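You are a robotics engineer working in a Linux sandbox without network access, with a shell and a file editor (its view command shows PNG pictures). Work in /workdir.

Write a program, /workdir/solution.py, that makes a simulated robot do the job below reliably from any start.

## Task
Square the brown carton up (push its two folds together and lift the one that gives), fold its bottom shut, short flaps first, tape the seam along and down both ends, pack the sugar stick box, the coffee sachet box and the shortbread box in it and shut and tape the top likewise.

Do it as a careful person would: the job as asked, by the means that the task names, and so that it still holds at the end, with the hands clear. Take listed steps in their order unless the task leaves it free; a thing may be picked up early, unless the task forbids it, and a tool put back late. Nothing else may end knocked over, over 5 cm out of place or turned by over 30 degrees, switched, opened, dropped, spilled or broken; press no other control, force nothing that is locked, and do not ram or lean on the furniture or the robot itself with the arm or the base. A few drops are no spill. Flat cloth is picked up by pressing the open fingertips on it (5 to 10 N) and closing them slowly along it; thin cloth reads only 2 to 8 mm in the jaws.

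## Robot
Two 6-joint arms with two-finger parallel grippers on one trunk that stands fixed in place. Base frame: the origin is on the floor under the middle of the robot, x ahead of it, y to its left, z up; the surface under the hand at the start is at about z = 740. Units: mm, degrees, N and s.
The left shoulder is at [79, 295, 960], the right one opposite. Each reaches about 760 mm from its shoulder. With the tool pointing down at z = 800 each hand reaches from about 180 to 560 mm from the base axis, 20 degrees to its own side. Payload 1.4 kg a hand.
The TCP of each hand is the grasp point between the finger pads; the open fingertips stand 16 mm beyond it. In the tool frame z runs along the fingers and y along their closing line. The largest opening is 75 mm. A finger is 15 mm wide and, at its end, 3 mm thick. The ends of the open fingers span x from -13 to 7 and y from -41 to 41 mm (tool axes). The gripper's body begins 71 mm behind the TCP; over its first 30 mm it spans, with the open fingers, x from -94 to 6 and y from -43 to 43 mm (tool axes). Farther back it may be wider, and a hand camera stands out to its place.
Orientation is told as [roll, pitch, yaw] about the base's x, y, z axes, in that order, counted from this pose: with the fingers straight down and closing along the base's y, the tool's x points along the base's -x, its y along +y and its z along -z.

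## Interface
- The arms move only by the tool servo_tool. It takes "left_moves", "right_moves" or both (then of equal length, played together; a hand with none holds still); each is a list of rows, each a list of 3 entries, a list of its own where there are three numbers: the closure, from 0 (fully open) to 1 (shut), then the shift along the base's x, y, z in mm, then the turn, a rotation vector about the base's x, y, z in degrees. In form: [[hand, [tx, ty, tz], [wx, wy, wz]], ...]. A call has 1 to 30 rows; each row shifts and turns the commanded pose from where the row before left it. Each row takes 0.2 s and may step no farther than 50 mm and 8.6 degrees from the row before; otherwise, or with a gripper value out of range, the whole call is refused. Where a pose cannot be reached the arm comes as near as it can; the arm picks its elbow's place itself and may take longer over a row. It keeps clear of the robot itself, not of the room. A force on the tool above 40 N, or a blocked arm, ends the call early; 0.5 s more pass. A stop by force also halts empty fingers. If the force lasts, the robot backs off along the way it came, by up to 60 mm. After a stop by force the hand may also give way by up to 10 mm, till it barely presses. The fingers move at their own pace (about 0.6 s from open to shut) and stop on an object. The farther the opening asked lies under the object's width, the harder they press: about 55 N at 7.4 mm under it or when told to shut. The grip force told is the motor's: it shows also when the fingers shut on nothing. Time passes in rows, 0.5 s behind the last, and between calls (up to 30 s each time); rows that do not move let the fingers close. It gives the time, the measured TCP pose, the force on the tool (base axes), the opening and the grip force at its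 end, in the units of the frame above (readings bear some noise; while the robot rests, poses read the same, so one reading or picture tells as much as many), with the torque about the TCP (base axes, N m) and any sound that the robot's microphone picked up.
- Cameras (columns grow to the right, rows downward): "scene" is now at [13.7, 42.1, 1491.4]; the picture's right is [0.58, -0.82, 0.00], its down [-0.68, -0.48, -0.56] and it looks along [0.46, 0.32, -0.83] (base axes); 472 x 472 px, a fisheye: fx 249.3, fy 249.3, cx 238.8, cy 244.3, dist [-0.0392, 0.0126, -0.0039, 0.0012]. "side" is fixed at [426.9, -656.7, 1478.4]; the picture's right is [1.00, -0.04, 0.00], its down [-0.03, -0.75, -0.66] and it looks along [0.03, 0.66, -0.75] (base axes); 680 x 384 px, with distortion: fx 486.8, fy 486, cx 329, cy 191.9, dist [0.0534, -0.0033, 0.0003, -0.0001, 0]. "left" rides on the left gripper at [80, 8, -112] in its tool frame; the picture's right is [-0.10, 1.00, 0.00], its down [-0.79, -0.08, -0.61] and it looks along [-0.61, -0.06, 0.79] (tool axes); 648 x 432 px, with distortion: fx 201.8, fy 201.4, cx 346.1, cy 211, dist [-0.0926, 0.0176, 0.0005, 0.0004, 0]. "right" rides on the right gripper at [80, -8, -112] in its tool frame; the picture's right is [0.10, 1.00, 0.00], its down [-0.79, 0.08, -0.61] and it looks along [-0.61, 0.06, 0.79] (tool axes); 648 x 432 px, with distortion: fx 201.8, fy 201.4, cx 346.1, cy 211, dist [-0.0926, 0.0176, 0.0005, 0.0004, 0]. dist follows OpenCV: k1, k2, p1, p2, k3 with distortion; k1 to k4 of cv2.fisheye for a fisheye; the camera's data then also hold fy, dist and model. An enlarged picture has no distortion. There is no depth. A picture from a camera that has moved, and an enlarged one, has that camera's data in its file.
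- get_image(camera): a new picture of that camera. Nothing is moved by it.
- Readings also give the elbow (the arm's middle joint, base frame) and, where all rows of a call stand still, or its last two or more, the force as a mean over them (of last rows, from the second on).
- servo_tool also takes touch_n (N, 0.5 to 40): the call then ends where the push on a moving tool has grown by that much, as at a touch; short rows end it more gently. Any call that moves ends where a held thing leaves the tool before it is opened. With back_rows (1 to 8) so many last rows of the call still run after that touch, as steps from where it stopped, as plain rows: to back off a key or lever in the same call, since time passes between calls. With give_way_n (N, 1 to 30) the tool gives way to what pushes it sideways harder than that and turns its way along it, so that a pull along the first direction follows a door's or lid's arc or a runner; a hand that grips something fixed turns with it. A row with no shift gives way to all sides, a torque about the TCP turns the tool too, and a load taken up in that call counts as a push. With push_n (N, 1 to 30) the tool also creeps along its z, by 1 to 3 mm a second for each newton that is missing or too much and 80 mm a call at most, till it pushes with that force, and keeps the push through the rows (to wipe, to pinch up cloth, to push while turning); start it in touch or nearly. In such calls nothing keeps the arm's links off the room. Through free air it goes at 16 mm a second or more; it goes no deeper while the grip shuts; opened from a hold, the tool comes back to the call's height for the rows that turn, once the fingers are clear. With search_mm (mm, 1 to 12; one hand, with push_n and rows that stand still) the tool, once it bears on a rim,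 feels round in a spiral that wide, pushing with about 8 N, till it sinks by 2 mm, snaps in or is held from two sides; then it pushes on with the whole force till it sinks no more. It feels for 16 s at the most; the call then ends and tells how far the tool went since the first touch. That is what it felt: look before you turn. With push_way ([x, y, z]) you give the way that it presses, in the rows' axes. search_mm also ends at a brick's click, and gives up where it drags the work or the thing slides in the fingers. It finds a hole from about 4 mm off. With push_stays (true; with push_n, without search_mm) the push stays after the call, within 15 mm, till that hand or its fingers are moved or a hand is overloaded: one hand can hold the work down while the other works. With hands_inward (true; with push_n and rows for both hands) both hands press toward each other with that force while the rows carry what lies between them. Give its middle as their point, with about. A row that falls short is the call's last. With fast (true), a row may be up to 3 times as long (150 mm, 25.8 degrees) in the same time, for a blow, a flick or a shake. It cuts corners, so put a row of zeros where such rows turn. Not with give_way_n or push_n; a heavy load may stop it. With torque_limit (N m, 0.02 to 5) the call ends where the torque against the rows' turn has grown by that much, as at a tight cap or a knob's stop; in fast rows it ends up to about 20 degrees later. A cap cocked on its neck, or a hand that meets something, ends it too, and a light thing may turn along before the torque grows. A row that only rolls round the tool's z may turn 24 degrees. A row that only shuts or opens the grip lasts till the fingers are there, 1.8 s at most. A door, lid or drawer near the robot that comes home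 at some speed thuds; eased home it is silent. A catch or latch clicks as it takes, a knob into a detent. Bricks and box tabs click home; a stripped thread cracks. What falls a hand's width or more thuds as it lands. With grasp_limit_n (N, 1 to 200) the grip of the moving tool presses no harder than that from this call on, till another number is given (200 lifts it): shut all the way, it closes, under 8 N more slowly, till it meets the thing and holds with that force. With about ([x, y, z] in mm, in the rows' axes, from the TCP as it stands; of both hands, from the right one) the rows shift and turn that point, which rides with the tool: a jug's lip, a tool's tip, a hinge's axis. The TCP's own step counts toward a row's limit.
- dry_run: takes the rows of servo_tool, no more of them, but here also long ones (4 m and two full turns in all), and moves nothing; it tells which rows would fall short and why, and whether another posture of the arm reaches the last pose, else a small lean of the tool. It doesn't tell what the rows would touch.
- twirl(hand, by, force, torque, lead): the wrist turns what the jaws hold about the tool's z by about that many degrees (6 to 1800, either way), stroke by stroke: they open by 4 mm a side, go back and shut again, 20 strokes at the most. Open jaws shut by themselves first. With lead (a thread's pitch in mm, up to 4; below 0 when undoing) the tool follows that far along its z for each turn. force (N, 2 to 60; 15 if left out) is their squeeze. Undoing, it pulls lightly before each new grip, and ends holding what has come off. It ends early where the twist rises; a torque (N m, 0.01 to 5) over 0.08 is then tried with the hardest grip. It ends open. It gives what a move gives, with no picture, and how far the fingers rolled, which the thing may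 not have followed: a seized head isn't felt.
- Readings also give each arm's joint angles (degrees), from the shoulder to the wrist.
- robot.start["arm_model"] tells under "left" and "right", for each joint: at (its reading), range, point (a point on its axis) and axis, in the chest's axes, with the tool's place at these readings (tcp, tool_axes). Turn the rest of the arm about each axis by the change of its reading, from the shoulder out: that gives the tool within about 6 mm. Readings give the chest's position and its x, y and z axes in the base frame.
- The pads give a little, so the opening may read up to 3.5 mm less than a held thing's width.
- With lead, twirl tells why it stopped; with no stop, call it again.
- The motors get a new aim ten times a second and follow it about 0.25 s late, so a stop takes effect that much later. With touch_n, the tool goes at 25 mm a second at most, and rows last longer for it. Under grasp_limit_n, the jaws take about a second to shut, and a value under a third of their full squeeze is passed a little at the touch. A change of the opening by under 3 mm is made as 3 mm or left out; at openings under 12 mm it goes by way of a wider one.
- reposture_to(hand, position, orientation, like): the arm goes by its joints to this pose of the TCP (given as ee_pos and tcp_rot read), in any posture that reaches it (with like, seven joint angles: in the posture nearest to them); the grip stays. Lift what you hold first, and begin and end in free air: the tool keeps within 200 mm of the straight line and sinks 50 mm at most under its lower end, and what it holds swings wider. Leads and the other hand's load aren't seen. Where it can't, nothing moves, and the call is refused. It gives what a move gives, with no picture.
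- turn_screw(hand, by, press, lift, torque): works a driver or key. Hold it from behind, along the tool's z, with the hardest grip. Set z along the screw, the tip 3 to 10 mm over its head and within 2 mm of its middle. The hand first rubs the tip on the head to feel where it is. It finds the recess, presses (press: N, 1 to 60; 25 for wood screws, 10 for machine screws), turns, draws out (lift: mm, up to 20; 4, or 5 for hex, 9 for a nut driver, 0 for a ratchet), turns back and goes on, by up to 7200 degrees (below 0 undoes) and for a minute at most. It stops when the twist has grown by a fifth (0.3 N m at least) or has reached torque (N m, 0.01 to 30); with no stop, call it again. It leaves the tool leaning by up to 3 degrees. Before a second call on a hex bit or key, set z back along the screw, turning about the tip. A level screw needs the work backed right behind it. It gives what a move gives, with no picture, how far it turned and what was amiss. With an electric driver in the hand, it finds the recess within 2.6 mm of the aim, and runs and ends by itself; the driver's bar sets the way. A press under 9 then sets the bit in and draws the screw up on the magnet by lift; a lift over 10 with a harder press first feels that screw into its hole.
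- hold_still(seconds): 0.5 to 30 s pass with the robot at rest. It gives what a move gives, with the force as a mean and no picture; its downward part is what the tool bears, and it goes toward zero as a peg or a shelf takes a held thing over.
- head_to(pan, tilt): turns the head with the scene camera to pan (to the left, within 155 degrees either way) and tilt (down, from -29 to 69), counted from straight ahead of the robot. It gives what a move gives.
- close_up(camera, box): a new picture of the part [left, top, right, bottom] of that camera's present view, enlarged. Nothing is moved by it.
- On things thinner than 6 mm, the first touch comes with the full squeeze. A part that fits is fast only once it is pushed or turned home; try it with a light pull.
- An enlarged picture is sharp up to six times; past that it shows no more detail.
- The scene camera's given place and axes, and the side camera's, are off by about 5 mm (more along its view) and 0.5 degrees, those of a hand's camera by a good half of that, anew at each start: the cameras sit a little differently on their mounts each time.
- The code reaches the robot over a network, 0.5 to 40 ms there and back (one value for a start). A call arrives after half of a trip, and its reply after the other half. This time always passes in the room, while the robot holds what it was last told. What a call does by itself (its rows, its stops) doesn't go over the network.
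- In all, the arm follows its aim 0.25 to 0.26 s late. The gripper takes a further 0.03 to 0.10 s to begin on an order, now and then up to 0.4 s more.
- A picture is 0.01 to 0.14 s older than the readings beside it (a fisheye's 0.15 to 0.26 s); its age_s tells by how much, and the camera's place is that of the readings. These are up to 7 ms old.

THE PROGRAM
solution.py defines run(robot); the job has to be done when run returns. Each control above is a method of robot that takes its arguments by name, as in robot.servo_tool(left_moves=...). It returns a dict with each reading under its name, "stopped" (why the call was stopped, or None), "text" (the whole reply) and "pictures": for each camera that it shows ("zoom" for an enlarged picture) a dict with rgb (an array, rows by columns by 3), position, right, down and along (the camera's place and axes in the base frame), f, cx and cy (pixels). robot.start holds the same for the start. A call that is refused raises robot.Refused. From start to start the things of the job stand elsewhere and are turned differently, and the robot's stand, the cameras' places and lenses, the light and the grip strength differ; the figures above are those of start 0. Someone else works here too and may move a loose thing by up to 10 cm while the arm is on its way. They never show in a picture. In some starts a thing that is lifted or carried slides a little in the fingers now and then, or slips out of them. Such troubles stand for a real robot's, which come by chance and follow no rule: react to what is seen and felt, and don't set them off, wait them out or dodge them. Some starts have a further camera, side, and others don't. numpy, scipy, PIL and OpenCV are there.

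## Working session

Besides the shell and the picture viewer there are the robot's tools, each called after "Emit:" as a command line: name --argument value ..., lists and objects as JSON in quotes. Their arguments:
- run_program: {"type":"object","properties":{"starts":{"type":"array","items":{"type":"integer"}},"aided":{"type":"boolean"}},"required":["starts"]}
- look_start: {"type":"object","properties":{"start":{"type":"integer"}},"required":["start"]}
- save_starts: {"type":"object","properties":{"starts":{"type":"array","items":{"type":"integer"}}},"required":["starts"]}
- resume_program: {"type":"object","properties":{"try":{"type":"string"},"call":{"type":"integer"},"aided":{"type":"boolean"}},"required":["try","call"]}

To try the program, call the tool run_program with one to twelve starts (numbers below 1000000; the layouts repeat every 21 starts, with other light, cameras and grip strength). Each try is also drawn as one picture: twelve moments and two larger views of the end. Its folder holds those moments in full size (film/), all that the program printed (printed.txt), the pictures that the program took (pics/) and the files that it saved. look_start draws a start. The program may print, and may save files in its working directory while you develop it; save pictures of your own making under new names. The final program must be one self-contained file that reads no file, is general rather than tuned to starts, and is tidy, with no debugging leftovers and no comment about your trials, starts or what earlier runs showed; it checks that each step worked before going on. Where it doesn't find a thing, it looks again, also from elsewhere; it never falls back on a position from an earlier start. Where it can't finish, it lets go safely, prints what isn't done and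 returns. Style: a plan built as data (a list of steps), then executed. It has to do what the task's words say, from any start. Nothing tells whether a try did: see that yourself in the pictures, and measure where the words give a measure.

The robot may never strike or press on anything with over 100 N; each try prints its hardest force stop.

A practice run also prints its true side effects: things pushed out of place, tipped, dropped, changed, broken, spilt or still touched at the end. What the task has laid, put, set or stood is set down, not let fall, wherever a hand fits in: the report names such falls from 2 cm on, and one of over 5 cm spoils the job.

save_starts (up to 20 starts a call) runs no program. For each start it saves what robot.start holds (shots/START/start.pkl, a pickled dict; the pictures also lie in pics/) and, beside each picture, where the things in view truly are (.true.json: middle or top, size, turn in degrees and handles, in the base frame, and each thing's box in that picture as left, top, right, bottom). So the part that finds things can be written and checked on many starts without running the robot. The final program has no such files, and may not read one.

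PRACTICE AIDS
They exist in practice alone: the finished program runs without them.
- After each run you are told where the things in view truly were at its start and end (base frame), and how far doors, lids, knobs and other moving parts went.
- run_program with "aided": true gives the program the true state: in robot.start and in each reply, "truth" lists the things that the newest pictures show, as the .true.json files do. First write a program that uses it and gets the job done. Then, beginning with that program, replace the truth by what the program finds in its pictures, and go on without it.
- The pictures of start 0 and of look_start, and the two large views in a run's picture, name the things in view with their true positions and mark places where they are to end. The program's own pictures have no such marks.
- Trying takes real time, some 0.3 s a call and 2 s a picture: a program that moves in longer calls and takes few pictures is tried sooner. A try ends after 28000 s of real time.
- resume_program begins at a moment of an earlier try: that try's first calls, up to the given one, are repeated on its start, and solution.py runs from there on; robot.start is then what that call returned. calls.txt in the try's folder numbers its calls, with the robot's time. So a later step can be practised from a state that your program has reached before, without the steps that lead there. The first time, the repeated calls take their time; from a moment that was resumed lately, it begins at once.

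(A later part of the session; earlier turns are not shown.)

Emit:
run_program --starts '[1]' --aided true

```text
start 1: the program ran to its end; ended at 48 s after 23 calls; force stops 0; side effects: none; picture: runs/086_start1/film.png
truly, at the start (base frame, mm): brown carton middle [471.0, -60.0, 742.0], turned -88.0 degrees; sugar stick box middle [330.0, 179.0, 758.0], turned 31.0 degrees; brown carton inside top [427.0, -62.0, 828.0], turned -88.0 degrees; coffee sachet box middle [462.0, 197.0, 760.0], turned -97.0 degrees; shortbread box middle [582.0, 190.0, 757.0], turned 12.0 degrees; brown carton left bottom flap middle [380.0, -29.0, 749.0], turned to 0.0 degrees (shut 90.0, open 0.0); brown carton front bottom flap middle [377.0, -64.0, 742.0], turned to 0.0 degrees (shut 90.0, open 0.0); brown carton back bottom flap middle [384.0, -234.0, 752.0], turned to 0.0 degrees (shut 90.0, open 0.0); brown carton left wall middle [470.0, -25.0, 749.0], turned to 2.0 degrees (shut 90.0, open 0.0); brown carton right bottom flap middle [390.0, -269.0, 745.0], turned to -0.0 degrees (shut 90.0, open 0.0); brown carton back wall middle [478.0, -230.0, 752.0], turned to 178.0 degrees (shut 90.0, open 0.0); brown carton left top flap middle [559.0, -21.0, 749.0], turned to 0.0 degrees (shut 90.0, open 0.0); brown carton right wall middle [480.0, -265.0, 745.0], turned to 2.0 degrees (shut 90.0, open 0.0); brown carton front top flap middle [565.0, -56.0, 742.0], turned to 0.0 degrees (shut 90.0, open 0.0); brown carton back top flap middle [572.0, -226.0, 752.0], turned to 0.0 degrees (shut 90.0, open 0.0); brown carton right top flap middle [570.0, -261.0, 745.0], turned to -0.0 degrees (shut 90.0, open 0.0)
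truly, at the end (base frame, mm): brown carton middle [470.0, -61.0, 742.0], turned -87.0 degrees; sugar stick box middle [330.0, 179.0, 758.0], turned 31.0 degrees; brown carton inside top [425.0, -63.0, 829.0], turned -87.0 degrees; coffee sachet box middle [462.0, 197.0, 760.0], turned -97.0 degrees; shortbread box middle [582.0, 190.0, 757.0], turned 12.0 degrees; brown carton left wall middle [468.0, -26.0, 749.0], turned to 2.0 degrees (shut 90.0, open 0.0); brown carton right wall middle [480.0, -266.0, 745.0], turned to 2.0 degrees (shut 90.0, open 0.0); brown carton left bottom flap middle [378.0, -30.0, 749.0], turned to 0.1 degrees (shut 90.0, open 0.0); brown carton left top flap middle [558.0, -22.0, 749.0], turned to 0.1 degrees (shut 90.0, open 0.0); brown carton right top flap middle [570.0, -261.0, 745.0], turned to -0.0 degrees (shut 90.0, open 0.0); brown carton right bottom flap middle [390.0, -270.0, 745.0], turned to -0.0 degrees (shut 90.0, open 0.0); brown carton back wall middle [478.0, -231.0, 752.0], turned to 178.0 degrees (shut 90.0, open 0.0); red tape gun middle [602.0, -469.0, 769.0], turned 18.0 degrees; brown carton front bottom flap middle [376.0, -66.0, 742.0], turned to -0.0 degrees (shut 90.0, open 0.0); brown carton front top flap middle [564.0, -57.0, 742.0], turned to -0.0 degrees (shut 90.0, open 0.0); brown carton back top flap middle [572.0, -226.0, 751.0], turned to 0.3 degrees (shut 90.0, open 0.0)
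truly, parts that move: brown carton left bottom flap turns from 90 (shut) to 0 (open) degrees: 0 at the start, 0 to 0.1 on the way, 0.1 at the end; brown carton front bottom flap turns from 90 (shut) to 0 (open) degrees: 0 at the start, 0 to 0 on the way, -0 at the end; brown carton back bottom flap turns from 90 (shut) to 0 (open) degrees: 0 at the start, 0 to 0 on the way, 0 at the end; brown carton left wall turns from 90 (shut) to 0 (open) degrees: 2 at the start, 2 to 13.4 on the way, 2 at the end; brown carton right bottom flap turns from 90 (shut) to 0 (open) degrees: -0 at the start, -0 to -0 on the way, -0 at the end; brown carton back wall turns from 90 (shut) to 0 (open) degrees: 178 at the start, 166.6 to 178 on the way, 178 at the end; brown carton left top flap turns from 90 (shut) to 0 (open) degrees: 0 at the start, 0 to 0.1 on the way, 0.1 at the end; brown carton right wall turns from 90 (shut) to 0 (open) degrees: 2 at the start, 2 to 13.4 on the way, 2 at the end
0 #8 t=12 look round: (475,-145) yaw -88 tip 90 al 2   
1 #9 t=12 set the goods ready: (475,-145) yaw -88 tip 90 al 2   
   12 approach:604 (475,-145) yaw -88 tip 90 al 2  el[ 0. -1.  3.] 
   13 approach:604 (475,-145) yaw -88 tip 90 al 2  er[2. 1. 3.] 
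   15 square_up:821 (475,-147) yaw -88 tip 90 al 2  el[-3.  0.  1.] er[ 1. -2.  1.] 
   16 square_up:823 (475,-147) yaw -88 tip 90 al 2  el[-3.  2. -2.] 
   17 square_up:829 (476,-146) yaw -87 tip 90 al 2  el[-1. -2.  1.] er[ 1.  6. -5.] 
   18 square_up:829 (476,-145) yaw -87 tip 90 roll 2 dz 6 al 2  el[-4. -2.  2.] er[ 4. 10. -4.] 
   19 square_up:829 (478,-144) yaw -87 tip 90 al 7  el[-4. -2.  2.] er[ 5. 13. -3.] 
   20 square_up:829 (478,-143) yaw -86 tip 90 al 9  el[-5. -3.  2.] er[ 7. 15. -2.] 
   21 square_up:829 (478,-142) yaw -86 tip 90 al 13  el[-5. -3.  2.] er[ 7. 17.  0.] 
   22 square_up:846 (476,-134) yaw -86 tip 90 roll 13 dz 45 al 10  el[-3.  0.  2.] er[  5. -23.  -0.] 
   23 square_up:849 (474,-146) yaw -87 tip 28 dz -117 al 2  er[ 1. -1.  4.] 
FAILED square the carton up: the fold did not give | 23 (474,-146) yaw -87 tip 28 dz -117 al 2
```

```bash
cd /workdir && ls && wc -l src/*.py && cat src/a_geom.py
```

```text
__pycache__
bot.py
build.py
dev.py
dry.py
dry2.py
fitk.py
geo.py
gun.py
kin.py
lab.py
last.sh
lib0.py
mont.py
overview.py
pics
raw.pkl
runs
s2.py
shots
solution.py
src
srch.py
start0
v
  243 src/a_geom.py
  217 src/b_arms.py
   33 src/c_things.py
  111 src/dev_hook.py
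  586 src/e_job.py
   10 src/f_run.py
 1200 total
"""Square a flat carton up, tape its bottom, pack three boxes in it and tape its top."""
from dataclasses import dataclass, field, replace

import cv2
import numpy as np
from scipy.spatial.transform import Rotation

X, Y, Z = np.eye(3)
TABLE = 740.0


class Trouble(Exception):
    """A step did not go as planned."""


class Slipped(Trouble):
    """A held thing left the fingers."""


# ---------------------------------------------------------------- geometry

def cos_sin(degrees):
    return np.cos(np.radians(degrees)), np.sin(np.radians(degrees))


def unit(v):
    return np.asarray(v, float) / np.linalg.norm(v)


def rot(axis, degrees):
    return cv2.Rodrigues(unit(axis) * np.radians(degrees))[0]


def turn_between(start, end):
    """Rotation vector in degrees that takes one orientation to another."""
    return Rotation.from_matrix(end @ start.T).as_rotvec(degrees=True)


def turned(vector):
    return cv2.Rodrigues(np.radians(np.asarray(vector, float)))[0]


def heading(v):
    return np.degrees(np.arctan2(v[1], v[0]))


def toward(degrees):
    return np.array([*cos_sin(degrees), 0.0])


def wrapped(degrees, period=360):
    return (degrees + period / 2) % period - period / 2


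def lookup(x, table):
    """Interpolate the further columns of a table at x in its first column."""
    table = np.array(table, float)
    return [np.interp(x, table[:, 0], column) for column in table.T[1:]]


@dataclass
class Box:
    centre: np.ndarray
    axes: np.ndarray
    size: np.ndarray

    def distance(self, points):
        d = abs((points - self.centre) @ self.axes) - np.asarray(self.size) / 2
        return np.linalg.norm(np.maximum(d, 0), axis=-1) + np.minimum(d.max(-1), 0)

    def points(self, count=2):
        grid = np.stack(np.meshgrid(*[np.linspace(-.5, .5, count)] * 3), -1).reshape(-1, 3)
        return self.centre + (grid * self.size) @ self.axes.T


# ---------------------------------------------------------------- the carton

LENGTH, WIDTH, BOARD, FLAP = 240.0, 170.0, 3.5, 86.0
LONG_HINGE, SHORT_HINGE = 51.0, 47.0
SIDES = ('left', 'right', 'front', 'back')


@dataclass
class Flap:
    hinge: np.ndarray
    up: np.ndarray
    inward: np.ndarray

    def along(self, angle):
        c, s = cos_sin(angle)
        return self.up * c + self.inward * s

    def outward(self, angle):
        c, s = cos_sin(angle)
        return self.up * s - self.inward * c


@dataclass
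class Carton:
    """The carton as the robot faces it: a runs to the right, n from front to back, t to the end worked on."""
    x: float
    y: float
    yaw: float
    tip: float = 0.0
    corner: float = 90.0
    floored: bool = False
    flaps: dict = field(default_factory=lambda: dict.fromkeys(SIDES, 0.0))

    @property
    def a(self):
        return toward(self.yaw)

    @property
    def axes(self):
        return rot(self.a, self.tip) @ rot(Z, self.yaw)

    @property
    def n(self):
        return self.axes[:, 1]

    @property
    def t(self):
        return self.axes[:, 2]

    @property
    def foot(self):
        """How far the carton reaches from its middle toward its other end."""
        return LONG_HINGE + (BOARD / 2 if self.floored else FLAP)

    @property
    def centre(self):
        c, s = cos_sin(self.tip)
        half = WIDTH / 2 * cos_sin(self.corner)[1] + BOARD
        return np.array([self.x, self.y, TABLE + self.foot * abs(c) + half * abs(s)])

    def at(self, u=0.0, n=0.0, t=0.0):
        return self.centre + self.axes @ [u, n, t]

    def on_top(self, u=0.0, n=0.0, above=0.0):
        return self.at(u, n, LONG_HINGE + BOARD / 2 + above)

    def flap(self, side, end=1):
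        a, n, t = self.axes.T
        c, s = cos_sin(self.corner)
        across, sign = a * c + n * s, 1 if side in ('right', 'back') else -1
        if side in ('left', 'right'):
            hinge, inward = sign * LENGTH / 2 * a + end * SHORT_HINGE * t, sign * (n * c - a * s)
        else:
            hinge, inward = sign * WIDTH / 2 * across + end * LONG_HINGE * t, -sign * n
        return Flap(self.centre + hinge - inward * BOARD / 2, end * t, inward)

    def panels(self):
        boxes = []
        for side in SIDES:
            span, half = (WIDTH, SHORT_HINGE) if side in ('left', 'right') else (LENGTH, LONG_HINGE)
            top = self.flap(side)
            parts = [(top, 0, -2 * half, span), (top, self.flaps[side], FLAP, span - 6),
                     (self.flap(side, -1), 90 * self.floored, FLAP, span - 6)]
            for flap, angle, reach, breadth in parts:
                along, out = flap.along(angle), flap.outward(angle)
                boxes.append(Box(flap.hinge + along * reach / 2, np.c_[np.cross(along, out), along, out],
                                 np.array([breadth, abs(reach), BOARD])))
        return boxes


# ---------------------------------------------------------------- the hands

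DOWN = np.diag([-1.0, 1.0, -1.0])
TIP = np.array([0.0, 0.0, 16.0])
OPEN, HALF, SHUT = 0.0, 0.5, 1.0
JAWS = 75.0


@dataclass
class Pose:
    """Where a hand is to be, how far shut, and the force and torque it is to exert there."""
    p: np.ndarray
    R: np.ndarray
    grip: float = SHUT
    wrench: np.ndarray = field(default_factory=lambda: np.zeros(6))

    def shifted(self, by):
        return replace(self, p=self.p + by)

    def backed(self, by):
        return self.shifted(-by * self.R[:, 2])

    def gripping(self, grip):
        return replace(self, grip=grip)

    def pushing(self, force, at=TIP):
        return replace(self, wrench=self.wrench + np.r_[force, np.cross(self.R @ at / 1000, force)])

    def relaxed(self):
        return replace(self, wrench=np.zeros(6))


def pointing(z, x):
    z = unit(z)
    x = unit(x - z * (x @ z))
    return np.c_[x, np.cross(z, x), z]


def tilted(direction, tilt, roll=0.0):
    """Fingers tilted from straight down toward a heading, then rolled about themselves."""
    return rot(Z, direction) @ rot(Y, -tilt) @ DOWN @ rot(Z, roll)


def placed(point, R, spot=TIP, grip=SHUT):
    """The pose that has a spot of the hand at a point."""
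    return Pose(point - R @ spot, R, grip)


def finger_outline(lengths):
    share = (16 - np.array(lengths, float)) / 81
    return np.array([[x, y, 16 - 81 * k] for k in share for x in (-8 - 86 * k, 7 - k) for y in (-3 - 6 * k, 3 + 6 * k)])


FINGERS = finger_outline(np.linspace(16, -40, 29))
FINGERTIP = finger_outline([16, 10])


def touching(point, direction, R):
    """Shut fingertips just touching a surface at a point, coming along a direction."""
    pose = placed(point, R, np.array([0, 0, 13.0]))
    return pose.shifted(-direction * ((pose.p + FINGERTIP @ R.T - point) @ direction).max())


def pinching(flap, angle, offset, slant, grip=SHUT):
    """Jaws astride a flap, offset along its hinge and slanted along it (a vector as long as the angle)."""
    c, s = cos_sin(np.linalg.norm(slant))
    along, way = flap.along(angle), unit(slant)
    return Pose(flap.hinge + 62 * along + offset, pointing(way * s - along * c, -way * c - along * s), grip)


def pressing(flap, angle, radius, offset, R, force=0.0, gap=0.0):
    """Shut fingers on the outside of a flap; the force is that which it would take at the flap's rim."""
    along, out = flap.along(angle), flap.outward(angle)
    pose = placed(flap.hinge + radius * along + offset, R)
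    points = pose.p + FINGERS @ R.T - flap.hinge
    heights = np.where(points @ along < FLAP, points @ out, np.inf)
    first = heights.argmin()
    return pose.shifted(out * (1 + gap - heights[first])).pushing(-out * force * 72 / (points[first] @ along), FINGERS[first])
```

```bash
cd /workdir && cat src/b_arms.py src/c_things.py
```

```text
# ---------------------------------------------------------------- the arms

JOINT_LOW = np.array([-148, -88, 14, -88, 2, -118.0])
JOINT_HIGH = np.array([173, 118, 175, 88, 178, 118.0])
JOINT_STIFFNESS = np.array([80, 80, 80, 15, 12, 10.0])
UPPER_ARM, FOREARM, WRIST_LINK = 264.0, np.array([245.0, 0.0, 60.0]), 74.0
WRIST_TO_TCP = np.array([44.0, 0.0, 166.3])
FLANGE = np.array([[0, 0, 1.0], [0, 1, 0], [-1, 0, 0]])
SHELF = Box(np.array([0, 0, 835.0]), np.eye(3), np.array([310, 1000, 44]))
TABLE_TOP = Box(np.array([700, 0, TABLE - 50]), np.eye(3), np.array([1040, 3000, 100]))


class Arm:
    """Kinematics, softness and bulk of one arm, and what it was last told."""

    def __init__(self, side):
        self.side, self.sign = side, -1 if side == 'left' else 1
        self.base = np.array([60, -300.0 * self.sign, 960])
        self.pose = self.aim = None
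        self.load = np.zeros((0, 4))
        self.weight = 0.0
        self.mass_centre = np.zeros(3)

    def chain(self, q):
        """The TCP's place and axes, and each joint's place and axis."""
        R = rot(Z, self.sign * q[0])
        places, axes = [self.base, self.base + R @ [20, 0, 0]], [self.sign * Z] + [R[:, 1]] * 3
        for angle, link in ((q[1], UPPER_ARM * Z), (q[2] - 90, FOREARM), (q[3], WRIST_LINK * X)):
            R = R @ rot(Y, angle)
            places.append(places[-1] + R @ link)
        axes.append(-self.sign * R[:, 2])
        R = R @ rot(Z, -self.sign * (q[4] - 90))
        axes.append(self.sign * R[:, 0])
        R = R @ rot(X, self.sign * q[5]) @ FLANGE
        return places[-1] + R @ WRIST_TO_TCP, R, np.array(places + places[-1:]), np.array(axes)

    def joints(self, pose):
        """Joint angles for a pose; beyond reach, the elbow's angle falls below its range."""
        wrist = pose.p - pose.R @ WRIST_TO_TCP - self.base
        swing = heading(wrist)
        M = rot(Z, -swing) @ pose.R @ FLANGE.T
        pitch = wrapped(np.degrees(np.arctan2(-M[2, 0], M[0, 0])) - 60) + 60
        c, s = cos_sin(pitch)
        out, up = np.hypot(*wrist[:2]) - 20 - WRIST_LINK * c, wrist[2] + WRIST_LINK * s
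        fore, span = np.linalg.norm(FOREARM), np.hypot(out, up)
        bend = np.arccos(np.clip((span ** 2 - UPPER_ARM ** 2 - fore ** 2) / (2 * UPPER_ARM * fore), -1, 1))
        lift = np.degrees(np.arctan2(out, up) - np.arctan2(fore * np.sin(bend), UPPER_ARM + fore * np.cos(bend)))
        elbow = np.degrees(bend + np.arctan2(FOREARM[2], FOREARM[0])) - max(0.0, span - UPPER_ARM - fore)
        return np.array([self.sign * swing, lift, elbow, pitch + 90 - lift - elbow,
                         90 - self.sign * np.degrees(np.arcsin(np.clip(M[1, 0], -1, 1))),
                         self.sign * np.degrees(np.arctan2(-M[1, 2], M[1, 1]))])

    def margin(self, pose):
        """Degrees left to the nearest joint limit."""
        q = self.joints(pose)
        return np.minimum(q - JOINT_LOW, JOINT_HIGH - q).min()

    def command(self, pose):
        """The aim beyond a pose that makes the soft joints exert the pose's wrench there."""
        q = self.joints(pose)
        if self.margin(pose) < 0:
            raise Trouble(f'the {self.side} hand cannot reach {pose.p.round()}')
        _, _, places, axes = self.chain(q)
        torque = (axes * (pose.wrench[3:] + np.cross((pose.p - places) / 1000, pose.wrench[:3]))).sum(1)
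        q = np.clip(q + np.degrees(torque / JOINT_STIFFNESS), JOINT_LOW + 1, JOINT_HIGH - 1)
        return Pose(*self.chain(q)[:2], pose.grip)

    def firmly(self, pose, direction, most=22.0, stretch=88.0):
        """A pose that pushes as hard as the arm can without counting as blocked."""
        give = np.linalg.norm(self.command(pose.pushing(10 * direction)).p - pose.p) / 10
        return pose.pushing(direction * min(most, stretch / give))

    def bearing(self, pose):
        return pose.pushing(self.weight * Z, self.mass_centre)

    def eased(self, pose, spot=np.zeros(3), spare=8.0):
        """The pose, tilted outward about a spot of the hand as far as it takes to reach it."""
        axis = np.cross(pose.p - self.base, Z)
        options = [placed(pose.p + pose.R @ spot, rot(axis, tilt) @ pose.R, spot, pose.grip) for tilt in range(0, 60, 2)]
        return next((option for option in options if self.margin(option) > spare), pose)

    def balls(self, q, grip):
        """Balls (x, y, z, radius) that cover the hand, its load and the arm."""
        p, R, places, _ = self.chain(q)
        half = JAWS * (1 - grip) / 2
        finger = [(0, 1, 9, 8), (-8, 3, -8, 13), (-4, 4, -33, 12), (-35, 6, -33, 19), (-4, 4, -58, 12),
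                  (-45, 5, -58, 21), (-80, 3, -60, 13)]
        hand = [(x, side * (half + y), z, r) for x, y, z, r in finger for side in (-1, 1)]
        hand += [(x, y, -86, 20) for x in (-78, -44, -10) for y in (-27, 0, 27)]
        hand += [(-44, 0, -130, 33), (88, -8 * self.sign, -122, 21), (35, 0, -130, 14)]
        hand = np.r_[np.array(hand, float), self.load]
        elbow, bend, wrist = places[2:5]
        links = [(*wrist, 45), (*bend, 45)] + [(*(bend + (elbow - bend) * k), 42) for k in (.25, .5, .75, 1)]
        return np.r_[np.c_[p + hand[:, :3] @ R.T, hand[:, 3]], links]

    def clearance(self, path, grip, boxes, others):
        """Least gap between the arm at each of some joint angles and boxes or other balls."""
        balls = np.array([self.balls(q, grip) for q in path])
        centres, radii = balls[..., :3], balls[..., 3]
        offset = centres - self.base
        column = np.hypot(np.maximum(np.hypot(offset[..., 0], offset[..., 1]) - 62, 0), np.maximum(offset[..., 2] - 30, 0))
        gaps = [column] + [box.distance(centres) for box in [SHELF, TABLE_TOP, *boxes]]
        gaps.append((np.linalg.norm(centres[:, :, None] - others[:, :3], axis=-1) - others[:, 3]).min(-1) - 25)
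        return (np.min(gaps, 0) - radii).min(1)


def joint_line(start, end, step=4.0):
    return np.linspace(start, end, int(abs((end - start) * [2, 2, 1.5, 1, 1, .7]).max() / step) + 2)


def find_route(start, end, clear):
    """Joint angles from start to end, by a few random detours if the direct way is not clear."""
    if clear(start, end):
        return [start, end]
    random = np.random.default_rng(0)
    trees = [[[start]], [[end]]]
    for attempt in range(600):
        grown, other = trees[attempt % 2], trees[1 - attempt % 2]
        branch = grown[random.integers(len(grown)) if attempt % 4 > 1 else 0]
        aim = other[0][0] if random.random() < .5 else branch[-1]
        via = branch[-1] + (aim - branch[-1]) * random.random() + random.normal(size=6) * random.uniform(4, 25)
        via = np.clip(via, JOINT_LOW + 8, JOINT_HIGH - 8)
        if not clear(branch[-1], via):
            continue
        grown.append(branch + [via])
        for meeting in sorted(other, key=lambda b: np.linalg.norm(b[-1] - via))[:2]:
            if clear(via, meeting[-1]):
                route = (grown[-1] + meeting[::-1])[::1 if attempt % 2 == 0 else -1]
                for i in range(len(route) - 2, 0, -1):
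                    if clear(route[i - 1], route[i + 1]):
                        del route[i]
                return route
    return None


class Body:
    """Moves the two arms and keeps the latest readings."""

    def __init__(self, robot):
        self.robot, self.reading, self.sounds = robot, robot.start, ''
        self.left, self.right = self.arms = Arm('left'), Arm('right')
        for arm in self.arms:
            self.resync(arm, 1 - self.opening(arm) / JAWS)

    def call(self, name, **arguments):
        reply = getattr(self.robot, name)(**arguments)
        if 'left_ee_pos' in reply:
            self.reading = reply
        self.sounds += ''.join(line for line in reply['text'].split('\n') if 'heard' in line)
        return reply

    def opening(self, arm):
        return self.reading[arm.side + '_grip_width']

    def measured(self, arm):
        R = Rotation.from_euler('xyz', self.reading[arm.side + '_tcp_rot'], degrees=True).as_matrix() @ DOWN
        return Pose(np.array(self.reading[arm.side + '_ee_pos'], float), R, 1 - self.opening(arm) / JAWS)

    def resync(self, arm, grip):
        arm.pose = arm.aim = self.measured(arm).gripping(float(np.clip(grip, 0, 1)))

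    def wait(self, seconds):
        self.call('hold_still', seconds=seconds)

    def move(self, paths, step=20.0, turn=7.0, **options):
        """Lead each arm in paths through its list of poses, the lists played together."""
        rows = {arm: [] for arm in paths}
        aims = {arm: [arm.aim] for arm in paths}
        for i in range(max(map(len, paths.values()))):
            goals = {arm: arm.command(path[min(i, len(path) - 1)]) for arm, path in paths.items()}
            steps = {arm: (goal.p - aims[arm][-1].p, turn_between(aims[arm][-1].R, goal.R)) for arm, goal in goals.items()}
            count = int(max(max(np.linalg.norm(d) / step, np.linalg.norm(w) / turn) for d, w in steps.values())) + 1
            for arm, (d, w) in steps.items():
                for _ in range(count):
                    rows[arm].append([float(goals[arm].grip), (d / count).tolist(), (w / count).tolist()])
                    aims[arm].append(Pose(aims[arm][-1].p + d / count, turned(w / count) @ aims[arm][-1].R, goals[arm].grip))
        total = len(next(iter(rows.values())))
        for first in range(0, total, 30):
            reply = self.call('servo_tool', **{arm.side + '_moves': rows[arm][first:first + 30] for arm in paths}, **options)
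            for arm in paths:
                arm.aim = aims[arm][min(first + 30, total)]
            if reply['stopped'] or 'out of reach' in reply['text']:
                for arm in self.arms if reply['stopped'] else paths:
                    self.resync(arm, arm.aim.grip)
                reason = reply['stopped'] or 'a pose was out of reach'
                raise (Slipped if 'left the tool' in reason else Trouble)(reason)
        for arm, path in paths.items():
            arm.pose = path[-1]

    def go(self, arm, *path, **options):
        self.move({arm: path}, **options)

    def route(self, arm, goal, boxes):
        """Poses that take an arm to a goal clear of the boxes and of the other arm."""
        other = self.arms[arm is self.left]
        others = np.r_[other.balls(other.joints(other.aim), other.aim.grip), other.balls(other.joints(other.pose), other.aim.grip)]
        start, end = arm.joints(arm.pose), arm.joints(goal)
        if arm.margin(goal) < 0:
            raise Trouble(f'the {arm.side} hand cannot reach {goal.p.round()}')
        grip = min(arm.pose.grip, goal.grip)
        at_start, at_end = arm.clearance([start, end], grip, boxes, others)

        def clear(a, b):
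            line = joint_line(a, b)
            need = np.minimum(at_start - 2 + abs(line - start).max(1) / 2, at_end - 2 + abs(line - end).max(1) / 2)
            return (arm.clearance(line, grip, boxes, others) > np.minimum(need, 22)).all()

        corners = find_route(start, end, clear)
        if corners is None:
            raise Trouble(f'no clear way for the {arm.side} hand')
        poses = [Pose(*arm.chain(q)[:2], goal.grip) for a, b in zip(corners, corners[1:]) for q in joint_line(a, b, 7)[1:]]
        return [arm.bearing(pose) for pose in poses]

    def travel(self, arm, goal, boxes):
        self.go(arm, *self.route(arm, goal, boxes), step=35, turn=8.4)


# ---------------------------------------------------------------- the goods and the tape gun

GOODS = {'sugar stick box': (125, 52, 36), 'coffee sachet box': (115, 54, 40), 'shortbread box': (135, 50, 34)}
GOODS_WEIGHT = 2.2
GUN_SIZE = np.array([307, 125, 58.0])
GUN_GRIP, GUN_ROLLER, GUN_MASS = np.array([[-45, -19, 0], [141.5, -50.5, 0], [30, 0, -3]])
GUN_WEIGHT, ROLLER_RADIUS = 4.0, 12.0
GUN_BALLS = np.array([(37 + 26 * c, 9.5 + 26 * s, 0, 32) for c, s in map(cos_sin, range(0, 360, 60))]
                     + [(u, -19, 0, 17) for u in (-138, -108, -78)] + [(130, -40, 0, 28), (100, -30, 0, 30)])
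FROM_BEHIND = rot(Y, -40) @ DOWN
FROM_AHEAD = rot(Y, -15) @ pointing(-Z, X)


def on_table(x, y, yaw, size):
    return Box(np.array([x, y, TABLE + size[2] / 2]), rot(Z, yaw), np.array(size, float))


def gun_grasp(gun, hold):
    return Pose(gun.centre + gun.axes @ GUN_GRIP, gun.axes @ hold)


def in_hand(points, hold):
    """Points of the gun in the axes of the hand that holds it."""
    return (points - GUN_GRIP) @ hold


def hanging(draw, lean):
    """The gun's axes, roller down, with its handle leaning toward the way it is drawn."""
    c, s = cos_sin(lean)
    u, v = -Z * c - draw * s, Z * s - draw * c
    return np.c_[u, v, np.cross(u, v)]
```

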